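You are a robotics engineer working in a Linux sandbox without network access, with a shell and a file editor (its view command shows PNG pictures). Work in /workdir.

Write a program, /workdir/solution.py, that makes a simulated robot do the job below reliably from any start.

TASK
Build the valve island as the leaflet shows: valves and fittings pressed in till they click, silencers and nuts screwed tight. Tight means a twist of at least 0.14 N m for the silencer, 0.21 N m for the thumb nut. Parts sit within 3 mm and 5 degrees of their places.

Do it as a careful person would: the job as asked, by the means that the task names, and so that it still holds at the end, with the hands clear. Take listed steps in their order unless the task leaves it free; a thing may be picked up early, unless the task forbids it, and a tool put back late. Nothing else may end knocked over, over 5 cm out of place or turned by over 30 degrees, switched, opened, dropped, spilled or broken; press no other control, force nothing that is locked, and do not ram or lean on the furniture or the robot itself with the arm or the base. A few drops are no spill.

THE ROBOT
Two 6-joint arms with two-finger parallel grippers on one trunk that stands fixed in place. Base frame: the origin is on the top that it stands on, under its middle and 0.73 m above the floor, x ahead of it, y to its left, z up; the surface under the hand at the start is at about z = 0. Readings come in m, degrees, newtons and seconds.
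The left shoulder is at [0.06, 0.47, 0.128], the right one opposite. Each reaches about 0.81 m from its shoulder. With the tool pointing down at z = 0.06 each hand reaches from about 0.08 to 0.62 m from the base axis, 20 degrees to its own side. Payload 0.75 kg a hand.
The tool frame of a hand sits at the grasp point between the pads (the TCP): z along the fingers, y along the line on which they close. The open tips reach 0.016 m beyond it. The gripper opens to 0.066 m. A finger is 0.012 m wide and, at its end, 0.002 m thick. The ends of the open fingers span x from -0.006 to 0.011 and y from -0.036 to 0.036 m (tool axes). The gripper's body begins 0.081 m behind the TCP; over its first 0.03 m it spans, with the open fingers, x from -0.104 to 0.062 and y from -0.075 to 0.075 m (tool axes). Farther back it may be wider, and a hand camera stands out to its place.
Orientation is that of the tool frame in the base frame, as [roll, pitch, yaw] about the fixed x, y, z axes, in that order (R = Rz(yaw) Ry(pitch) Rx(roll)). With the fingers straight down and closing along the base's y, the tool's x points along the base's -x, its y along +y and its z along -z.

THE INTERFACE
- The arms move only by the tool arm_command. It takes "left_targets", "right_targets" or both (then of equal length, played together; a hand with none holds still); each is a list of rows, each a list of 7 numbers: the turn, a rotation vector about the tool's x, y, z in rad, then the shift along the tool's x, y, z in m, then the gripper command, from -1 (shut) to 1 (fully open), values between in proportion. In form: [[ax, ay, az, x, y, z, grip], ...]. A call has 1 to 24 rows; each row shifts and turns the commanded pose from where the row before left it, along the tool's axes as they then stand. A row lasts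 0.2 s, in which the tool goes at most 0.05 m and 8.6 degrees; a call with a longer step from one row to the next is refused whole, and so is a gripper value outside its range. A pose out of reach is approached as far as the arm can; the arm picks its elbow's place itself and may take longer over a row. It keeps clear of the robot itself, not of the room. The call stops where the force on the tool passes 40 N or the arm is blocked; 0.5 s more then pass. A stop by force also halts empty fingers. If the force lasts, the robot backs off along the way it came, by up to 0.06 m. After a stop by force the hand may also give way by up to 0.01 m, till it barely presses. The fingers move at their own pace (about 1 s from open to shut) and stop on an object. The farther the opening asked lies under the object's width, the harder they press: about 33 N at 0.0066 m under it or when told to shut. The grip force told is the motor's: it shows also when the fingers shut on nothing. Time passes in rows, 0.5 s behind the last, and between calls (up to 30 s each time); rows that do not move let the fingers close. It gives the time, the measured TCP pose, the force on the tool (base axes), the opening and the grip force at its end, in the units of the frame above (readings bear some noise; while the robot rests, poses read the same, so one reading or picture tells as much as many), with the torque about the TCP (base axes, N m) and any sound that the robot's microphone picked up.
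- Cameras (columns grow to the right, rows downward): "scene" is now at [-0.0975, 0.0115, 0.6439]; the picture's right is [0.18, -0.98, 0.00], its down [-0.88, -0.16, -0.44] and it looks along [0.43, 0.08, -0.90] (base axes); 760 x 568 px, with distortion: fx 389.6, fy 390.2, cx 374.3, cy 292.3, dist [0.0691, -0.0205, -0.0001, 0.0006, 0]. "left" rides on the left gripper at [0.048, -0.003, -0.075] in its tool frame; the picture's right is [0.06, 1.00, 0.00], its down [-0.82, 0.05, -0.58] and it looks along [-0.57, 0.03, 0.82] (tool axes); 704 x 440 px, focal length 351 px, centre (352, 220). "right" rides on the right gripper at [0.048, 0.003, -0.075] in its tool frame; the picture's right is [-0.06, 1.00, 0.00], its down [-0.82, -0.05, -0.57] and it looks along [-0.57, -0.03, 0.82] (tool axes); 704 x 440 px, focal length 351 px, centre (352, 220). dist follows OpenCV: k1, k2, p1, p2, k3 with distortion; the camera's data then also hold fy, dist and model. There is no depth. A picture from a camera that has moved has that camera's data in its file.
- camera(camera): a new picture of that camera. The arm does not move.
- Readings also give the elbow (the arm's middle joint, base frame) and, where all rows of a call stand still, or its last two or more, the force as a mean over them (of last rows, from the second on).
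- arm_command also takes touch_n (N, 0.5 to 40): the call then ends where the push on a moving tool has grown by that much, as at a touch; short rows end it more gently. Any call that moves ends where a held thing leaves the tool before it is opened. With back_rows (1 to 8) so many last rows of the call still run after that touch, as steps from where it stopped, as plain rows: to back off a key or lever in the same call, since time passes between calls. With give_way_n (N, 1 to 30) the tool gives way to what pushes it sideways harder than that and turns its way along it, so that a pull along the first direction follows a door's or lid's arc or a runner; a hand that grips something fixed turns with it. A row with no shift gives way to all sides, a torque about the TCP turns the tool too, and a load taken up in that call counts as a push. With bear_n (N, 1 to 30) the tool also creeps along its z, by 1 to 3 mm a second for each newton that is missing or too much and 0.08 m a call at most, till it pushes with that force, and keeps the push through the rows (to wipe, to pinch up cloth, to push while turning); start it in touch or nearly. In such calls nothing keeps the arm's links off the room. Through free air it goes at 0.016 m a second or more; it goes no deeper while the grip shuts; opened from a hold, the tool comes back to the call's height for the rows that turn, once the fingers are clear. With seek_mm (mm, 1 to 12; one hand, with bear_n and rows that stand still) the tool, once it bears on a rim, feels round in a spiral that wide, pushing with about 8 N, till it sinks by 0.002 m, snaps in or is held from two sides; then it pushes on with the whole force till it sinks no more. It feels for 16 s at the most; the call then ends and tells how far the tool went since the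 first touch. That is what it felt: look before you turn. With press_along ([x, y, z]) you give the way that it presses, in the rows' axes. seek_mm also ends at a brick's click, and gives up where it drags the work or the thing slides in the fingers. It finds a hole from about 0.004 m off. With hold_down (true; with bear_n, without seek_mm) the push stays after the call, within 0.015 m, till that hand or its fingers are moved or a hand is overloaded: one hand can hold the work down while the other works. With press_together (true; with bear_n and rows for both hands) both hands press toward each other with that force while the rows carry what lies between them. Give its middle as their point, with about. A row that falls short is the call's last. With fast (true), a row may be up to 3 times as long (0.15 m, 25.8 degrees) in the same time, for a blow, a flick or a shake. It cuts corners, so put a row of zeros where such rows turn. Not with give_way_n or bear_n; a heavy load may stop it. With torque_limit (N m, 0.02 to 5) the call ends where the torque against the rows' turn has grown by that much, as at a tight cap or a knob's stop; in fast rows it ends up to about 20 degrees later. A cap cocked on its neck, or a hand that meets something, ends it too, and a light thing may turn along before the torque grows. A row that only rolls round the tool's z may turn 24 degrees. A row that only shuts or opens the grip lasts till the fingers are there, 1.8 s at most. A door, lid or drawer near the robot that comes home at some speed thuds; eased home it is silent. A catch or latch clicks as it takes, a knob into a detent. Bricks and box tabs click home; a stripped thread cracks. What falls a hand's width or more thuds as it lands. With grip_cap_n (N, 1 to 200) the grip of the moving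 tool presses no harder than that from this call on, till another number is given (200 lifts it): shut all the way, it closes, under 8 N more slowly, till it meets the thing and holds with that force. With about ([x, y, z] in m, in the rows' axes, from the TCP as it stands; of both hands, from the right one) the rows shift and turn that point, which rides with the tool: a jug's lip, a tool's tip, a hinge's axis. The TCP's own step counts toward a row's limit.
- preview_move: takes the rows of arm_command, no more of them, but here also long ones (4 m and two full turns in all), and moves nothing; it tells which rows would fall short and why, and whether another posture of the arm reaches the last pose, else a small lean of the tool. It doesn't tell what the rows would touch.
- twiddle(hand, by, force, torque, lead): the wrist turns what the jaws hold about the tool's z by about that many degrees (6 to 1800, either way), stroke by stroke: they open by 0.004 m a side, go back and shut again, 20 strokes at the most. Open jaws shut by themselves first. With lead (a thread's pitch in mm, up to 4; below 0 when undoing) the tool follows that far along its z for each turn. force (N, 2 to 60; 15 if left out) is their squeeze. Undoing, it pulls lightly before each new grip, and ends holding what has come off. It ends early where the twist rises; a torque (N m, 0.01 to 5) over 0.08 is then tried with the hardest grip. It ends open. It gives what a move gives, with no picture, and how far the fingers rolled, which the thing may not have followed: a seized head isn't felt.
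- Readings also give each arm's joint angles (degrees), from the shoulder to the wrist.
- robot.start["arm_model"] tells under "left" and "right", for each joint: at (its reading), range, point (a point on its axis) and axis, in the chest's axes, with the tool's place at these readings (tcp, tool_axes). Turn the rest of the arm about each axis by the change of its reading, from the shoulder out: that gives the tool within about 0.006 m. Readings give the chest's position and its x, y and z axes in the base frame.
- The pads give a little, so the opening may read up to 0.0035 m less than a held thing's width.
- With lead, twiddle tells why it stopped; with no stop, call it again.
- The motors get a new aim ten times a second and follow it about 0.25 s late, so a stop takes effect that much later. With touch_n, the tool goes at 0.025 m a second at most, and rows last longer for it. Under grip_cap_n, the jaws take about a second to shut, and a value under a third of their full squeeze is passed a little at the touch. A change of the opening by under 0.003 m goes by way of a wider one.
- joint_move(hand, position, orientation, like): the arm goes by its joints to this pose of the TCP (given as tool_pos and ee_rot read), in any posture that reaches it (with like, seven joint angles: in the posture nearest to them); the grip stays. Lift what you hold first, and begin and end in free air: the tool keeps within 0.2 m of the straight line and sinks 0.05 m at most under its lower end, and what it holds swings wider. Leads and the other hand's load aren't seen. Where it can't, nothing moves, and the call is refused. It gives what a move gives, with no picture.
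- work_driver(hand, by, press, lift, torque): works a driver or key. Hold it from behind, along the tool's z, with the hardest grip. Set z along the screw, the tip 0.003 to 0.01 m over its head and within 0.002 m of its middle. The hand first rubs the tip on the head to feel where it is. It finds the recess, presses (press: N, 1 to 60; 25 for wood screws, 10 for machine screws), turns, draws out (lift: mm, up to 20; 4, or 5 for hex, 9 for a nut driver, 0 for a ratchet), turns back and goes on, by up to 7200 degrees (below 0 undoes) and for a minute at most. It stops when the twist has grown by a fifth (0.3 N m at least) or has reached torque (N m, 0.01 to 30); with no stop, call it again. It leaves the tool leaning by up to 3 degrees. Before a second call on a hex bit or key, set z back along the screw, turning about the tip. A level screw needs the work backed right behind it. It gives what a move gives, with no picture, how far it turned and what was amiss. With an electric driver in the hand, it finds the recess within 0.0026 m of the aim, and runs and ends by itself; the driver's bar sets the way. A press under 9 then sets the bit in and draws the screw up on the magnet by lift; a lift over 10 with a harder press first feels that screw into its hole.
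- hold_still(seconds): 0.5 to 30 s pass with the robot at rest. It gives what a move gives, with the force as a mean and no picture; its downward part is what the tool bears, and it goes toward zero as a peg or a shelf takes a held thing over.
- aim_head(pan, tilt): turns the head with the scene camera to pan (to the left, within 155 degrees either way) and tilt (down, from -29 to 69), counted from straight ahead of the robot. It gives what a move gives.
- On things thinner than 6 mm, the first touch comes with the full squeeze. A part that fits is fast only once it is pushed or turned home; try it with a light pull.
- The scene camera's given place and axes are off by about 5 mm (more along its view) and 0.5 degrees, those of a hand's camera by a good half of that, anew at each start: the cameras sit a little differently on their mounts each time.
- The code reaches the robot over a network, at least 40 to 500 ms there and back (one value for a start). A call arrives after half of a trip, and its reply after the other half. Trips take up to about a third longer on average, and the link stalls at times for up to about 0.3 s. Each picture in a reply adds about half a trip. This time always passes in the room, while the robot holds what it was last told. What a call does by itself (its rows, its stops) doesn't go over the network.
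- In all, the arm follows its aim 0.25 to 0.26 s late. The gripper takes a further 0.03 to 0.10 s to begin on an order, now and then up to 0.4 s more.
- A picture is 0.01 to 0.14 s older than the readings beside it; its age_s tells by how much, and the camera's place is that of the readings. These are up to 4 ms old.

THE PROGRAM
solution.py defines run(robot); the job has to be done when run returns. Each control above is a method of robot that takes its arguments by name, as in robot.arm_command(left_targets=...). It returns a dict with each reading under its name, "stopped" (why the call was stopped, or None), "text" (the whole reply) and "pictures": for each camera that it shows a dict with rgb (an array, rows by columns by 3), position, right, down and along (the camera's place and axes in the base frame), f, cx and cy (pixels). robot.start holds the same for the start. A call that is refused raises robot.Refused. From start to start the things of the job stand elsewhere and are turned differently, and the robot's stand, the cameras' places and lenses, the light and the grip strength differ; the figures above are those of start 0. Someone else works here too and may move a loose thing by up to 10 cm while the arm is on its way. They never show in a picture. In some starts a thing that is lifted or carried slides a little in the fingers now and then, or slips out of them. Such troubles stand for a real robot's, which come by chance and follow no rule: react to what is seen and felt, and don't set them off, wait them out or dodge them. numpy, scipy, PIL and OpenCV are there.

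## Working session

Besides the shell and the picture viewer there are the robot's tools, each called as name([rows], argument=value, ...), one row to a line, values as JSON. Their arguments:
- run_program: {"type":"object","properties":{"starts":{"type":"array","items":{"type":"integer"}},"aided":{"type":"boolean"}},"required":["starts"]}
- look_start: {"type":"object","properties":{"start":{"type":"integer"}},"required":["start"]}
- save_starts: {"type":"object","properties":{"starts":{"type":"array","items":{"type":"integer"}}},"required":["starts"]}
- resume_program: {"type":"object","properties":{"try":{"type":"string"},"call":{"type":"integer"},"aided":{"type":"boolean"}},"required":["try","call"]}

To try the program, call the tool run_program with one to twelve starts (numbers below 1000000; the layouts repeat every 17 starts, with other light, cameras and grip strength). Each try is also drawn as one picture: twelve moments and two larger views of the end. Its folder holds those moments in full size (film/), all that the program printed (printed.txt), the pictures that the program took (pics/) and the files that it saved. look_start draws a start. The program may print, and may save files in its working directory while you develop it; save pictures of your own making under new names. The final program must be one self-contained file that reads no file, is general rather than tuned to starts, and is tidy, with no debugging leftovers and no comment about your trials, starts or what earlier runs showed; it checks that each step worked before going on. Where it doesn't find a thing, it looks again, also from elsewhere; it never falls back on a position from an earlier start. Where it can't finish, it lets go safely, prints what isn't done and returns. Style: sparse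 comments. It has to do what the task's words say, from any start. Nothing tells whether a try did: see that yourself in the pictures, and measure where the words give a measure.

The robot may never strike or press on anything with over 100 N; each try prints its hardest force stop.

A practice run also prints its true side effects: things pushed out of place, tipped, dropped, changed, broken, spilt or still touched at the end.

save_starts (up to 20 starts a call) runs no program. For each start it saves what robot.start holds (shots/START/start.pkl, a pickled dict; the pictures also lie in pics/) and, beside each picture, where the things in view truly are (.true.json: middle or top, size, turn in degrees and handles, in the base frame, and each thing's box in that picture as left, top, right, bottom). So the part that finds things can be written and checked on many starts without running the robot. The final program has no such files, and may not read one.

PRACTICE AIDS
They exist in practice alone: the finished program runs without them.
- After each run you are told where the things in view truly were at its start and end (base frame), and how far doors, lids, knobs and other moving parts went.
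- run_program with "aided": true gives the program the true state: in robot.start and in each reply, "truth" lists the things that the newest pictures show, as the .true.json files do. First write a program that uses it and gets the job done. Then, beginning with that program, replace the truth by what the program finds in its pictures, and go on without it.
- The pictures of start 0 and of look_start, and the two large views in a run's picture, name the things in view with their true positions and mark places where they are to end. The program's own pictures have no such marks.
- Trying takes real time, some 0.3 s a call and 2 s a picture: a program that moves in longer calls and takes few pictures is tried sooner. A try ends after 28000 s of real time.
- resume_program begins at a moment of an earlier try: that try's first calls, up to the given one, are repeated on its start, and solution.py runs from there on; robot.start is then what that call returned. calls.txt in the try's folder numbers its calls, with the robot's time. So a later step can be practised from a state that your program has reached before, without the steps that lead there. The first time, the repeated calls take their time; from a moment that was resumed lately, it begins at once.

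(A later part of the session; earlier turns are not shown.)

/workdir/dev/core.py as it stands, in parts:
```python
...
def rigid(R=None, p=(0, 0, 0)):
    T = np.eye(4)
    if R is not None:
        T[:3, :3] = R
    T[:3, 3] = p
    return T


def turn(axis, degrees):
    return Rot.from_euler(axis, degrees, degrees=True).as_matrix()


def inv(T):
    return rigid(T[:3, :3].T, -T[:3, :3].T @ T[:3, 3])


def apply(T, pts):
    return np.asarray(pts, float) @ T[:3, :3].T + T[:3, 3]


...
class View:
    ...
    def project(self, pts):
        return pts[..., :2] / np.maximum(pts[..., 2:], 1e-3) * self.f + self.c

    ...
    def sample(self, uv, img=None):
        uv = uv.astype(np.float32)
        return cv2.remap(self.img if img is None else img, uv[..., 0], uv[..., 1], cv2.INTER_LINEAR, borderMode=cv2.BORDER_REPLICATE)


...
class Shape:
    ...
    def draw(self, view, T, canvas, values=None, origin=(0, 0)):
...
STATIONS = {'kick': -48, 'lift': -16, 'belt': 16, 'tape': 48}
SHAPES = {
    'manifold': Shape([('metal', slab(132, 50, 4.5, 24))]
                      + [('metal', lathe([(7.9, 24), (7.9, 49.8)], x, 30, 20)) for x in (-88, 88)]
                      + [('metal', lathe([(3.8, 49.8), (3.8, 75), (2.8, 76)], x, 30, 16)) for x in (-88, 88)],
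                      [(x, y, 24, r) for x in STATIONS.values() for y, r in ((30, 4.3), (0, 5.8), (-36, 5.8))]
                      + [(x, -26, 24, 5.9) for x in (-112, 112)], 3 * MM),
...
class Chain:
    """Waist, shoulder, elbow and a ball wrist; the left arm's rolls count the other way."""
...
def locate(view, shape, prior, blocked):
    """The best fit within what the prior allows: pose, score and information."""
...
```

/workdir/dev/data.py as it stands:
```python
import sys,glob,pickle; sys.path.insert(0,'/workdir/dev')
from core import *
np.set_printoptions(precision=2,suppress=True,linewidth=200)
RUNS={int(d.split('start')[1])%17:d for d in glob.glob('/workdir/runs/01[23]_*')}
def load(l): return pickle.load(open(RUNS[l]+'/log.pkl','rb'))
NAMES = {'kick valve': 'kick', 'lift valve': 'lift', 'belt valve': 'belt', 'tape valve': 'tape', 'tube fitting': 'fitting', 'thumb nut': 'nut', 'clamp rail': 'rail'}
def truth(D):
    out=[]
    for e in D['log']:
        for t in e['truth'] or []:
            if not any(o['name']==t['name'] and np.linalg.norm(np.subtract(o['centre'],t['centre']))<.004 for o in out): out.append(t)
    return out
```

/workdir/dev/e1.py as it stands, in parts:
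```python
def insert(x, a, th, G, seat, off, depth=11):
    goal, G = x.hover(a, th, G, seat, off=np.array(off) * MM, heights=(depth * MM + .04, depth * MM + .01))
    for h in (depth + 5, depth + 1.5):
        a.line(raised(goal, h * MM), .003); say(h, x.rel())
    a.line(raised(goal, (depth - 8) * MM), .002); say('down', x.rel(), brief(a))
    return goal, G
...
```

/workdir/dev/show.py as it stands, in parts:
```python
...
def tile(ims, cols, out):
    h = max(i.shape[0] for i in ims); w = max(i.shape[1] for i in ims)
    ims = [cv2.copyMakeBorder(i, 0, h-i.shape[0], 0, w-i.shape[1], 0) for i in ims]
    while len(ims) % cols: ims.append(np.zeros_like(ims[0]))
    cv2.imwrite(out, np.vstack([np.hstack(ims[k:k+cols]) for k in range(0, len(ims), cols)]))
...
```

View /workdir/v/a.png

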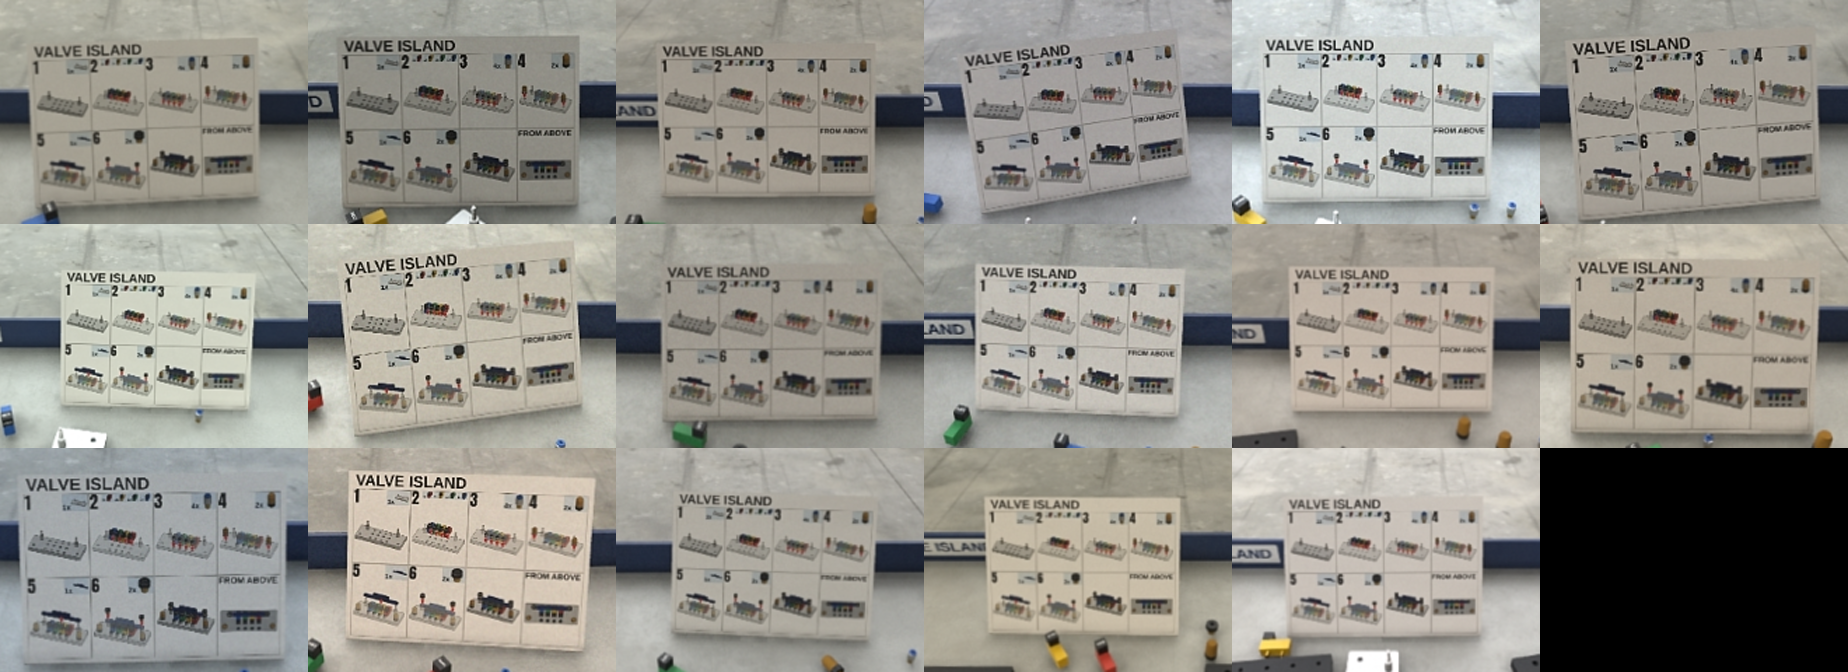

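```bash
cd /workdir && cat > dev/s2.py <<'EOF'
from data import *
from show import tile
ims=[];ims2=[]
for l in range(17):
    D=load(l); e=D['log'][0]; T=truth(D)
    t=[t for t in T if t['name']=='leaflet'][0]
    v=View(e['pic']); L=rigid(turn('z',t['yaw']),[*t['centre'][:2],0])
    u,w=np.meshgrid(np.linspace(-.23,.23,460),np.linspace(.32,-.02,340))
    a=np.radians(28); P=np.stack([u,-.096+w*np.sin(a),w*np.cos(a)],-1)
    im=v.sample(v.project(apply(inv(v.read)@L,P)),v.rgb)[...,::-1]
    if l in(0,3,7,12): ims2.append(im)
    c=im[200:290,325:435].astype(np.float32); c=c/np.median(im[...,:].reshape(-1,3),0)*200; g=c.mean(2,keepdims=True); c=np.clip(g*1.4+(c-g)*4,0,255).astype(np.uint8)
    ims.append(cv2.resize(c,None,fx=1.85,fy=1.85,interpolation=cv2.INTER_CUBIC))
tile(ims,9,'v/a.png'); tile(ims2,4,'v/b.png')
a=cv2.imread('v/a.png'); b=cv2.imread('v/b.png'); tile([a,b],1,'v/a.png')
EOF
python dev/s2.py
```

```text
(no output)
```

View /workdir/v/a.png

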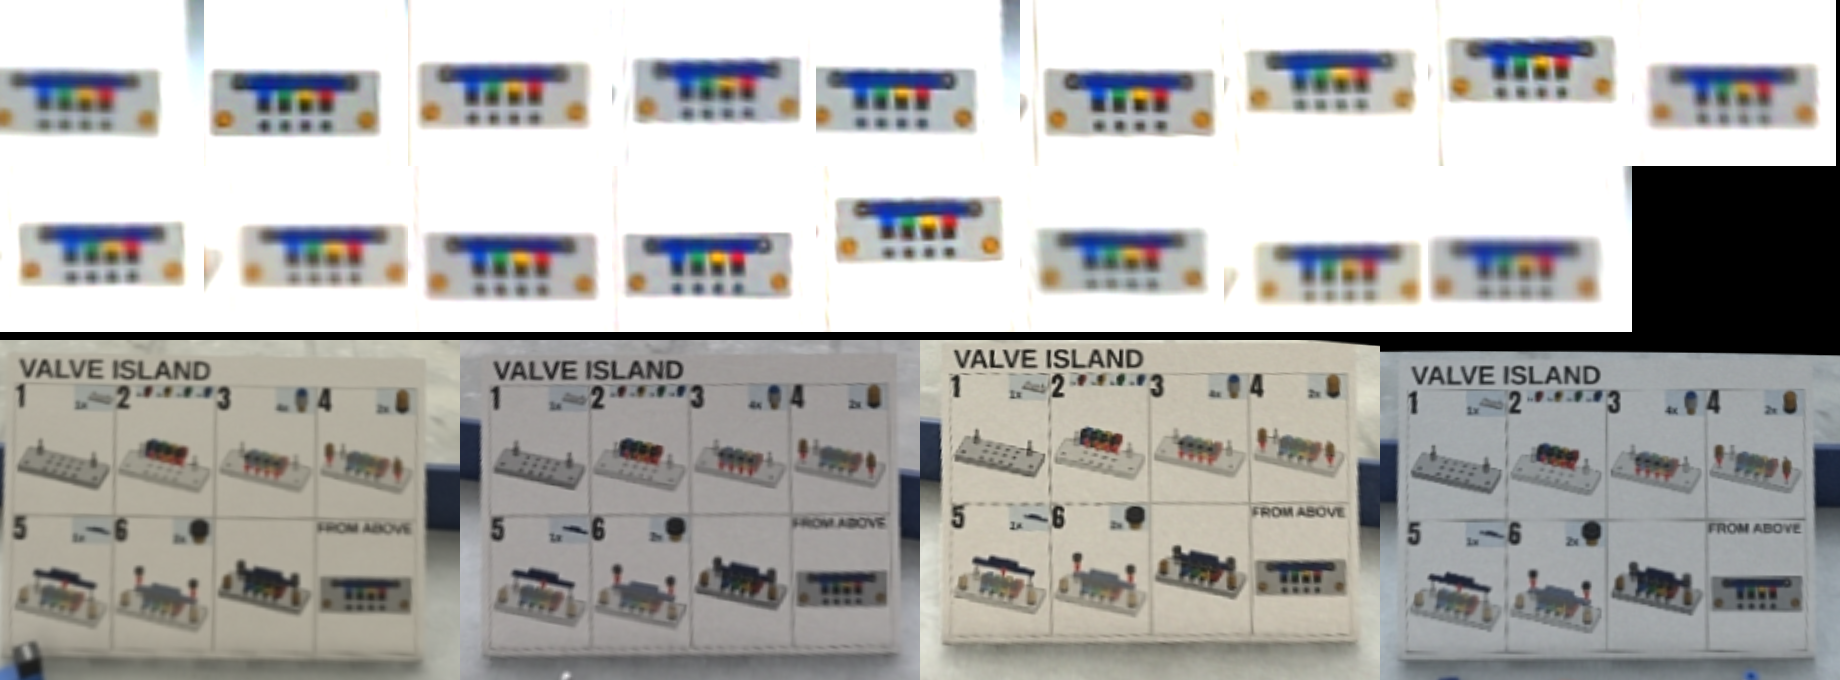

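```bash
cd /workdir && cat > dev/s3.py <<'EOF'
from data import *
from show import tile
from collections import defaultdict
S=defaultdict(list); ims=[]
for l in range(17):
    D=load(l)
    for e in D['log']:
        if e['tag']!='main': continue
        v=View(e['pic']); 
        g=v.project(apply(inv(v.read),[[x,y,0] for x in np.linspace(.1,.5,20) for y in np.linspace(-.45,.45,30)]))
        white=np.median(v.sample(g[None])[0],0); rel=v.img/white
        hsv=cv2.cvtColor(rel.astype(np.float32),cv2.COLOR_RGB2HSV)
        if l in(0,5,8,12): ims.append(v.rgb[130:450,60:700,::-1])
        print(l,white,end=' | ')
        for t in truth(D):
            k=NAMES.get(t['name'],t['name'])
            if k not in SHAPES or t['tilt']>10 or k=='manifold': continue
            sh=SHAPES[k]; T=inv(v.read)@rigid(turn('z',t['yaw']),[*t['centre'][:2],0])
            T,sc,H=locate(v,sh,(T,np.diag([1/.01**2]*3+[1/.006**2]*2+[1/.002**2])),None)
            m=sh.draw(v,T,np.zeros((v.h,v.w),np.uint8),np.arange(1,9))
            for i,c in enumerate(sh.colours[:-1]):
                mm=cv2.erode((m==i+1).astype(np.uint8),np.ones((3,3)))>0
                if mm.sum()>3: S[(k if k not in STATIONS else 'valve',c)].append(np.median(hsv[mm],0))
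print()
for k,a in S.items(): a=np.array(a); print(k,len(a),*np.percentile(a,[3,50,97],axis=0).T)
tile(ims,2,'v/a.png')
EOF
python dev/s3.py; python - <<'EOF'
import sys; sys.path.insert(0,'/workdir/dev')
from data import *
D=load(0); c=Chain(D['start']['arm_model']['left'],np.array(D['start']['chest position'])); print(c.upper,c.fore,c.hand,np.degrees(c.bend),np.degrees(c.low),np.degrees(c.high))
s=pickle.load(open('/workdir/dev/sweep.pkl','rb')); print(type(s),len(s)); print(str(s[0] if isinstance(s,list) else list(s.items())[0])[:700])
EOF
grep -h "roll\|back" runs/011_start13/out.txt | tail -22 | cut -c1-90; grep -h "roll\|back" runs/011_start0/out.txt | tail -32 | cut -c1-90
```

```text
0 [158.63 159.33 148.93] | 1 [147.41 150.52 144.92] | 2 [146.83 144.37 136.22] | 3 [159.34 160.65 162.91] | 4 [200.11 208.52 209.48] | 5 [161.27 161.01 154.23] | 6 [189.12 196.98 186.19] | 7 [193.59 193.86 181.75] | 8 [155.51 154.92 147.82] | 9 [171.15 172.29 167.28] | 10 [174.01 166.63 156.47] | 11 [180.36 175.86 164.18] | 12 [148.4  157.22 162.25] | 13 [185.38 176.98 164.29] | 14 [163.98 163.8  157.82] | 15 [166.6  161.67 145.47] | 16 [188.64 186.43 181.17] | 
('rail', 'navy') 34 [225.5  226.06 227.14] [0.45 0.55 0.64] [0.4  0.65 0.74]
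('valve', 'blue') 16 [218.79 219.7  220.43] [0.58 0.63 0.66] [0.66 0.88 1.11]
('valve', 'black') 65 [ 38.97 225.78 248.01] [0.04 0.05 0.11] [0.32 0.43 0.52]
('valve', 'green') 17 [134.89 137.48 142.  ] [0.23 0.47 0.52] [0.5  0.65 0.86]
('valve', 'yellow') 15 [42.97 44.   45.86] [0.64 0.69 0.78] [0.8  0.93 1.32]
('valve', 'red') 17 [2.83 4.38 7.12] [0.3  0.64 0.69] [0.6  0.83 1.08]
('fitting', 'metal') 64 [35.93 40.47 54.28] [0.03 0.06 0.1 ] [0.54 0.6  0.68]
('fitting', 'blue') 68 [219.01 221.19 223.66] [0.37 0.48 0.6 ] [0.73 0.84 0.91]
('silencer', 'bronze') 33 [35.31 35.8  36.25] [0.61 0.63 0.65] [0.67 0.73 0.8 ]
('nut', 'black') 34 [221.68 231.21 237.05] [0.03 0.05 0.08] [0.32 0.42 0.48]
('silencer', 'black') 12 [ 27.83  38.16 160.39] [0.04 0.09 0.17] [0.18 0.23 0.26]
('nut', 'brass') 2 [41.   41.38 41.76] [0.33 0.33 0.34] [0.51 0.52 0.54]
0.30588602452547586 0.2999644978993347 0.19973945529113665 11.22932175020283 [-175. -104.    2. -175. -105. -175.] [175.  70. 178. 175. 126. 175.]
<class 'list'> 102
{'T': array([[-0.99,  0.11,  0.06, -0.01],
       [ 0.12,  0.83,  0.54, -0.06],
       [ 0.01,  0.54, -0.84,  0.23],
       [ 0.  ,  0.  ,  0.  ,  1.  ]]), 's': 0.7774527582600089, 'H': array([[ 1.21e+05, -2.40e+03,  2.25e+04,  2.04e+05, -4.47e+06, -1.02e+06],
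       [-2.40e+03,  2.70e+05, -2.74e+05, -1.88e+06, -8.33e+04,  3.86e+05],
       [ 2.25e+04, -2.74e+05,  1.62e+06,  1.25e+06, -8.56e+05, -1.21e+05],
       [ 2.04e+05, -1.88e+06,  1.25e+06,  1.56e+08, -5.42e+06, -1.02e+07],
       [-4.47e+06, -8.33e+04, -8.56e+05, -5.42e+06,  3.37e+08,  7.31e+07],
       [-1.02e+06,  3.86e+05, -1.21e+05, -1.02e+07,  7.31e+07,  4.90e+07]]), 'st': 9, 'h': 'right', 'r': {'stopped': None, 'text': "time: 6
 back 0.06 [ 1.9  -0.3  -0.64]
  roll 1513 t -0.32 lag 0.81 gap 22.9 [ 0.68  1.11 -0.83] ([], array([0.9, 0. , 0.9]))
  roll 1559 t -0.40 lag 0.83 gap 22.9 [ 0.19  0.22 -0.83] ([], array([0.8, 0.7, 0. ]))
  roll 1604 t -0.37 lag 1.06 gap 22.9 [ 1.08  0.05 -0.72] ([], array([ 0.5, -1.1, -0.1]))
  roll 1651 t -0.33 lag 0.90 gap 22.9 [ 1.32  0.23 -0.71] ([], array([-0.7, -3.3,  1.7]))
  roll 1697 t -0.35 lag 0.72 gap 22.9 [ 1.25 -0.8  -0.62] ([], array([0.7, 1.1, 0.1]))
  roll 1743 t -0.33 lag 0.74 gap 22.9 [ 0.23 -1.08 -0.52] ([], array([ 0.7, -0.8,  0.3]))
 back 0.02 [-0.09 -0.18 -0.33]
  roll 1787 t -0.35 lag 0.74 gap 22.9 [ 0.55  0.64 -0.23] ([], array([-0.2,  1.2,  0.3]))
  roll 1833 t -0.35 lag 0.65 gap 22.9 [-0.95  0.24 -0.22] ([], array([2.9, 1.1, 0.8]))
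  roll 1879 t -0.38 lag 0.50 gap 22.9 [ 1.24  0.62 -0.22] ([], array([ 0.6,  1.3, -0.6]))
  roll 1925 t -0.37 lag 0.96 gap 22.9 [ 1.56 -0.01 -0.22] ([], array([0.5, 0.3, 0.2]))
  roll 1971 t -0.40 lag 0.79 gap 22.9 [ 1.58 -0.58 -0.32] ([], array([ 0.8, -0.8,  0.2]))
  roll 2017 t -0.37 lag 0.84 gap 22.9 [-0.04 -1.05 -0.22] ([], array([-0.2,  0.7,  0.8]))
 back 0.05 [-0.58 -0.73 -0.13]
  roll 2062 t -0.35 lag 0.71 gap 22.9 [0.25 0.2  0.08] ([], array([ 1.1, -1. ,  0.3]))
  roll 2107 t -0.39 lag 1.01 gap 22.9 [-0.89  0.36 -0.03] ([], array([0.7, 0.8, 0.1]))
  roll 2154 t -0.36 lag 0.72 gap 22.9 [ 0.4   0.91 -0.11] ([], array([ 0.9, -0.6,  0.4]))
  roll 2200 t -0.35 lag 0.59 gap 22.9 [ 1.28  0.65 -0.11] ([], array([1. , 0. , 0.2]))
  roll 2246 t -0.35 lag 0.55 gap 22.9 [ 1.79 -0.39 -0.11] ([], array([-1.2, -2. ,  0.2]))
  roll 2291 t -0.37 lag 1.04 gap 22.9 [-0.3  -1.13 -0.22] ([], array([0.7, 0.9, 0.4]))
 back 0.02 [ 0.63 -0.85 -0.14]
  roll 2292 t -0.30 lag 1.02 gap 26.6 [ 0.07 -0.7   4.11] ([], array([ 0.7, -0.6,  0.8]))
  roll 2338 t -0.37 lag 1.61 gap 26.2 [-1.7   1.38  4.23] ([], array([ 2. , -1.7, -0.5]))
  roll 2384 t 0.04 lag 0.00 gap 0.0 [-2.75  6.26  5.63] (['stopped in row 2 (left hand): t
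 back 0.08 [-6.2   6.88  4.75]
  roll 2429 t -0.07 lag 0.58 gap 0.0 [-0.29  0.81  5.16] ([], array([-0.5, -0.1, -2.2]))
  roll 2476 t -0.08 lag 0.36 gap 0.0 [0.56 0.84 5.44] ([], array([-1.9,  1.7, -2.7]))
  roll 2521 t -0.04 lag 0.50 gap 0.0 [2.1  0.7  5.95] ([], array([-0.2,  0.9, -1.3]))
  roll 2567 t -0.04 lag 0.63 gap 0.0 [2.22 0.32 6.17] ([], array([-1.6,  1.2, -2.4]))
  roll 2613 t -0.10 lag 0.56 gap 0.0 [ 2.2  -0.44  6.26] ([], array([ 0.3,  0.6, -2.4]))
  roll 2659 t -0.09 lag 0.49 gap 0.0 [ 1.29 -0.21  6.57] ([], array([-0.1,  0.1, -0.9]))
 back 0.06 [ 2.53 -6.36  5.59]
  roll 2705 t -0.05 lag 0.45 gap 0.0 [-2.06 -0.62  4.38] ([], array([ 1.5, -2.9, -0.8]))
  roll 2751 t -0.07 lag 0.85 gap 0.0 [-1.27 -0.8   4.36] ([], array([ 1.3, -2.2, -0.4]))
  roll 2797 t -0.10 lag 0.22 gap 0.0 [-0.37 -0.83  4.46] ([], array([ 2.3, -3.2,  0.3]))
  roll 2843 t -0.02 lag 0.58 gap 0.0 [-0.41 -1.43  4.49] ([], array([ 1.7, -2. , -0.4]))
  roll 2889 t -0.07 lag 0.63 gap 0.0 [-0.4  -2.47  4.59] ([], array([ 3.4, -2.6, -0.5]))
  roll 2935 t -0.09 lag 0.55 gap 0.0 [-1.8  -3.02  4.4 ] ([], array([ 0.3, -0.1, -1.7]))
 back 0.05 [-1.81 -3.49  4.58]
  roll 2980 t -0.09 lag 0.82 gap 0.0 [-0.93  3.01  4.3 ] ([], array([ 0.9, -1.6, -1.5]))
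  roll 3026 t -0.07 lag 0.50 gap 0.0 [0.07 2.9  4.88] ([], array([-0.8, -0.9, -3.2]))
  roll 3072 t -0.07 lag 0.68 gap 0.0 [0.81 3.52 4.92] ([], array([-0.8,  0.9, -1.5]))
  roll 3118 t -0.08 lag 0.62 gap 0.0 [0.94 2.37 5.11] ([], array([ 0.7, -0.9, -2.3]))
  roll 3164 t -0.06 lag 0.83 gap 0.0 [0.46 2.23 5.22] ([], array([ 0.7, -0.7, -1.4]))
  roll 3210 t -0.06 lag 0.53 gap 0.0 [-0.33  1.66  5.71] ([], array([-0.3,  0. , -1.7]))
 back 0.04 [ 3.2  -3.64  5.27]
  roll 3256 t -0.04 lag 0.54 gap 0.0 [-3.   -0.36  2.9 ] ([], array([ 1.7, -1.3,  0.6]))
  roll 3301 t -0.05 lag 0.72 gap 0.0 [-2.21 -1.14  2.76] ([], array([ 0.7, -1.9, -0.6]))
  roll 3347 t -0.09 lag 0.80 gap 0.0 [-1.86 -1.29  2.68] ([], array([ 0.9, -1.5, -0.3]))
  roll 3393 t -0.11 lag 0.97 gap 0.0 [-1.27 -2.02  2.71] ([], array([ 1.4, -1.7,  0.7]))
  roll 3439 t -0.09 lag 0.84 gap 0.0 [-1.08 -2.83  2.71] ([], array([ 0.2, -1.5, -0.1]))
  roll 3486 t -0.07 lag 0.52 gap 0.0 [-2.39 -3.92  2.71] ([], array([-0.3, -0.5, -0.5]))
 back 0.07 [-4.53 -3.97  2.33]
```

View /workdir/v/a.png

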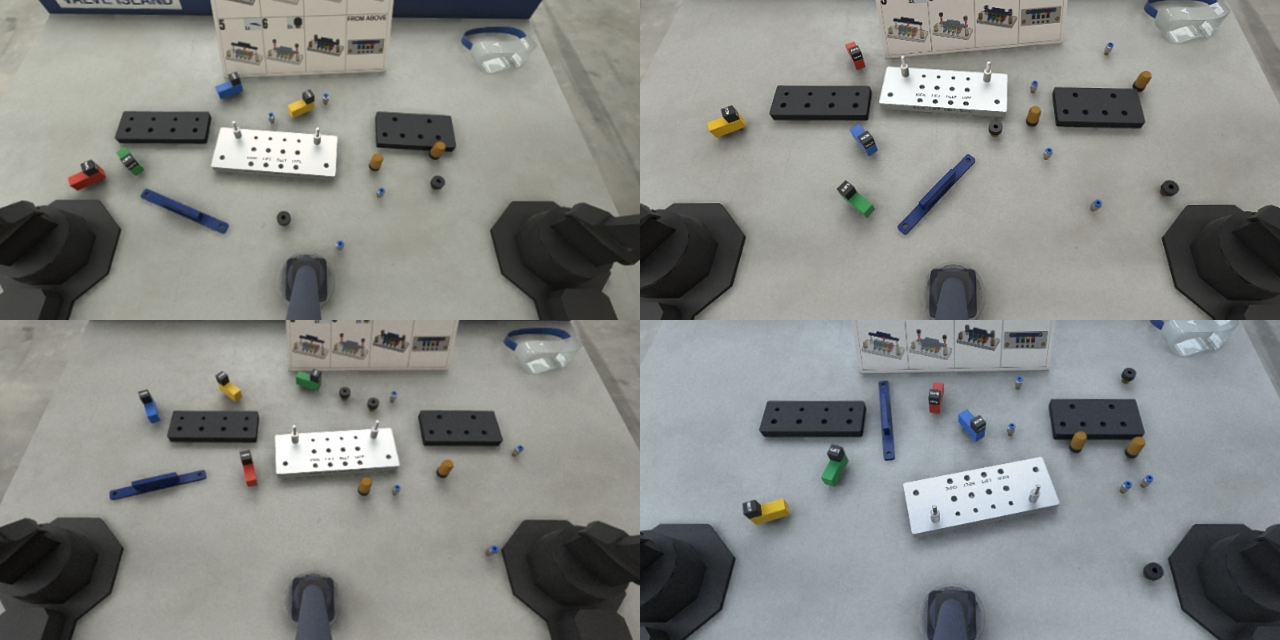

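```bash
cd /workdir && ls runs/011_start13/film runs/012_start17/film; cat > dev/s4.py <<'EOF'
from data import *
from show import tile
ims=[]
for s,h in((0,'left'),(2,'right'),(5,'left'),(7,'right'),(9,'right'),(12,'left')):
    st=pickle.load(open(f'shots/{s}/start.pkl','rb')); v=View(st['pictures']['scene'])
    T=rigid(Rot.from_euler('xyz',st[h+'_ee_rot'],degrees=True).as_matrix(),st[h+'_tool_pos'])
    uv=v.project(apply(inv(v.read)@T,[0,0,-.08])).astype(int); print(s,uv)
for l in (3,):
    D=load(l); e=D['log'][1]; v=View(e['pic']); ims.append((255*(v.rgb[...,::-1]/255)**.5).astype(np.uint8))
    e=D['log'][0]; v=View(e['pic']); ims.append((255*(v.rgb[...,::-1]/255)**.5).astype(np.uint8))
tile(ims,2,'v/a.png')
EOF
python dev/s4.py
```

```text
runs/011_start13/film:
00_0s.png
01_18s.png
02_41s.png
03_66s.png
04_86s.png
05_108s.png
06_129s.png
07_147s.png
08_183s.png
09_215s.png
10_231s.png
11_255s.png

runs/012_start17/film:
00_0s.png
01_6s.png
02_14s.png
03_14s.png
04_16s.png
05_18s.png
06_25s.png
07_32s.png
08_38s.png
09_38s.png
10_45s.png
11_45s.png
0 [292  53]
2 [504 125]
5 [325 232]
7 [473 169]
9 [435 216]
12 [ 82 210]
```

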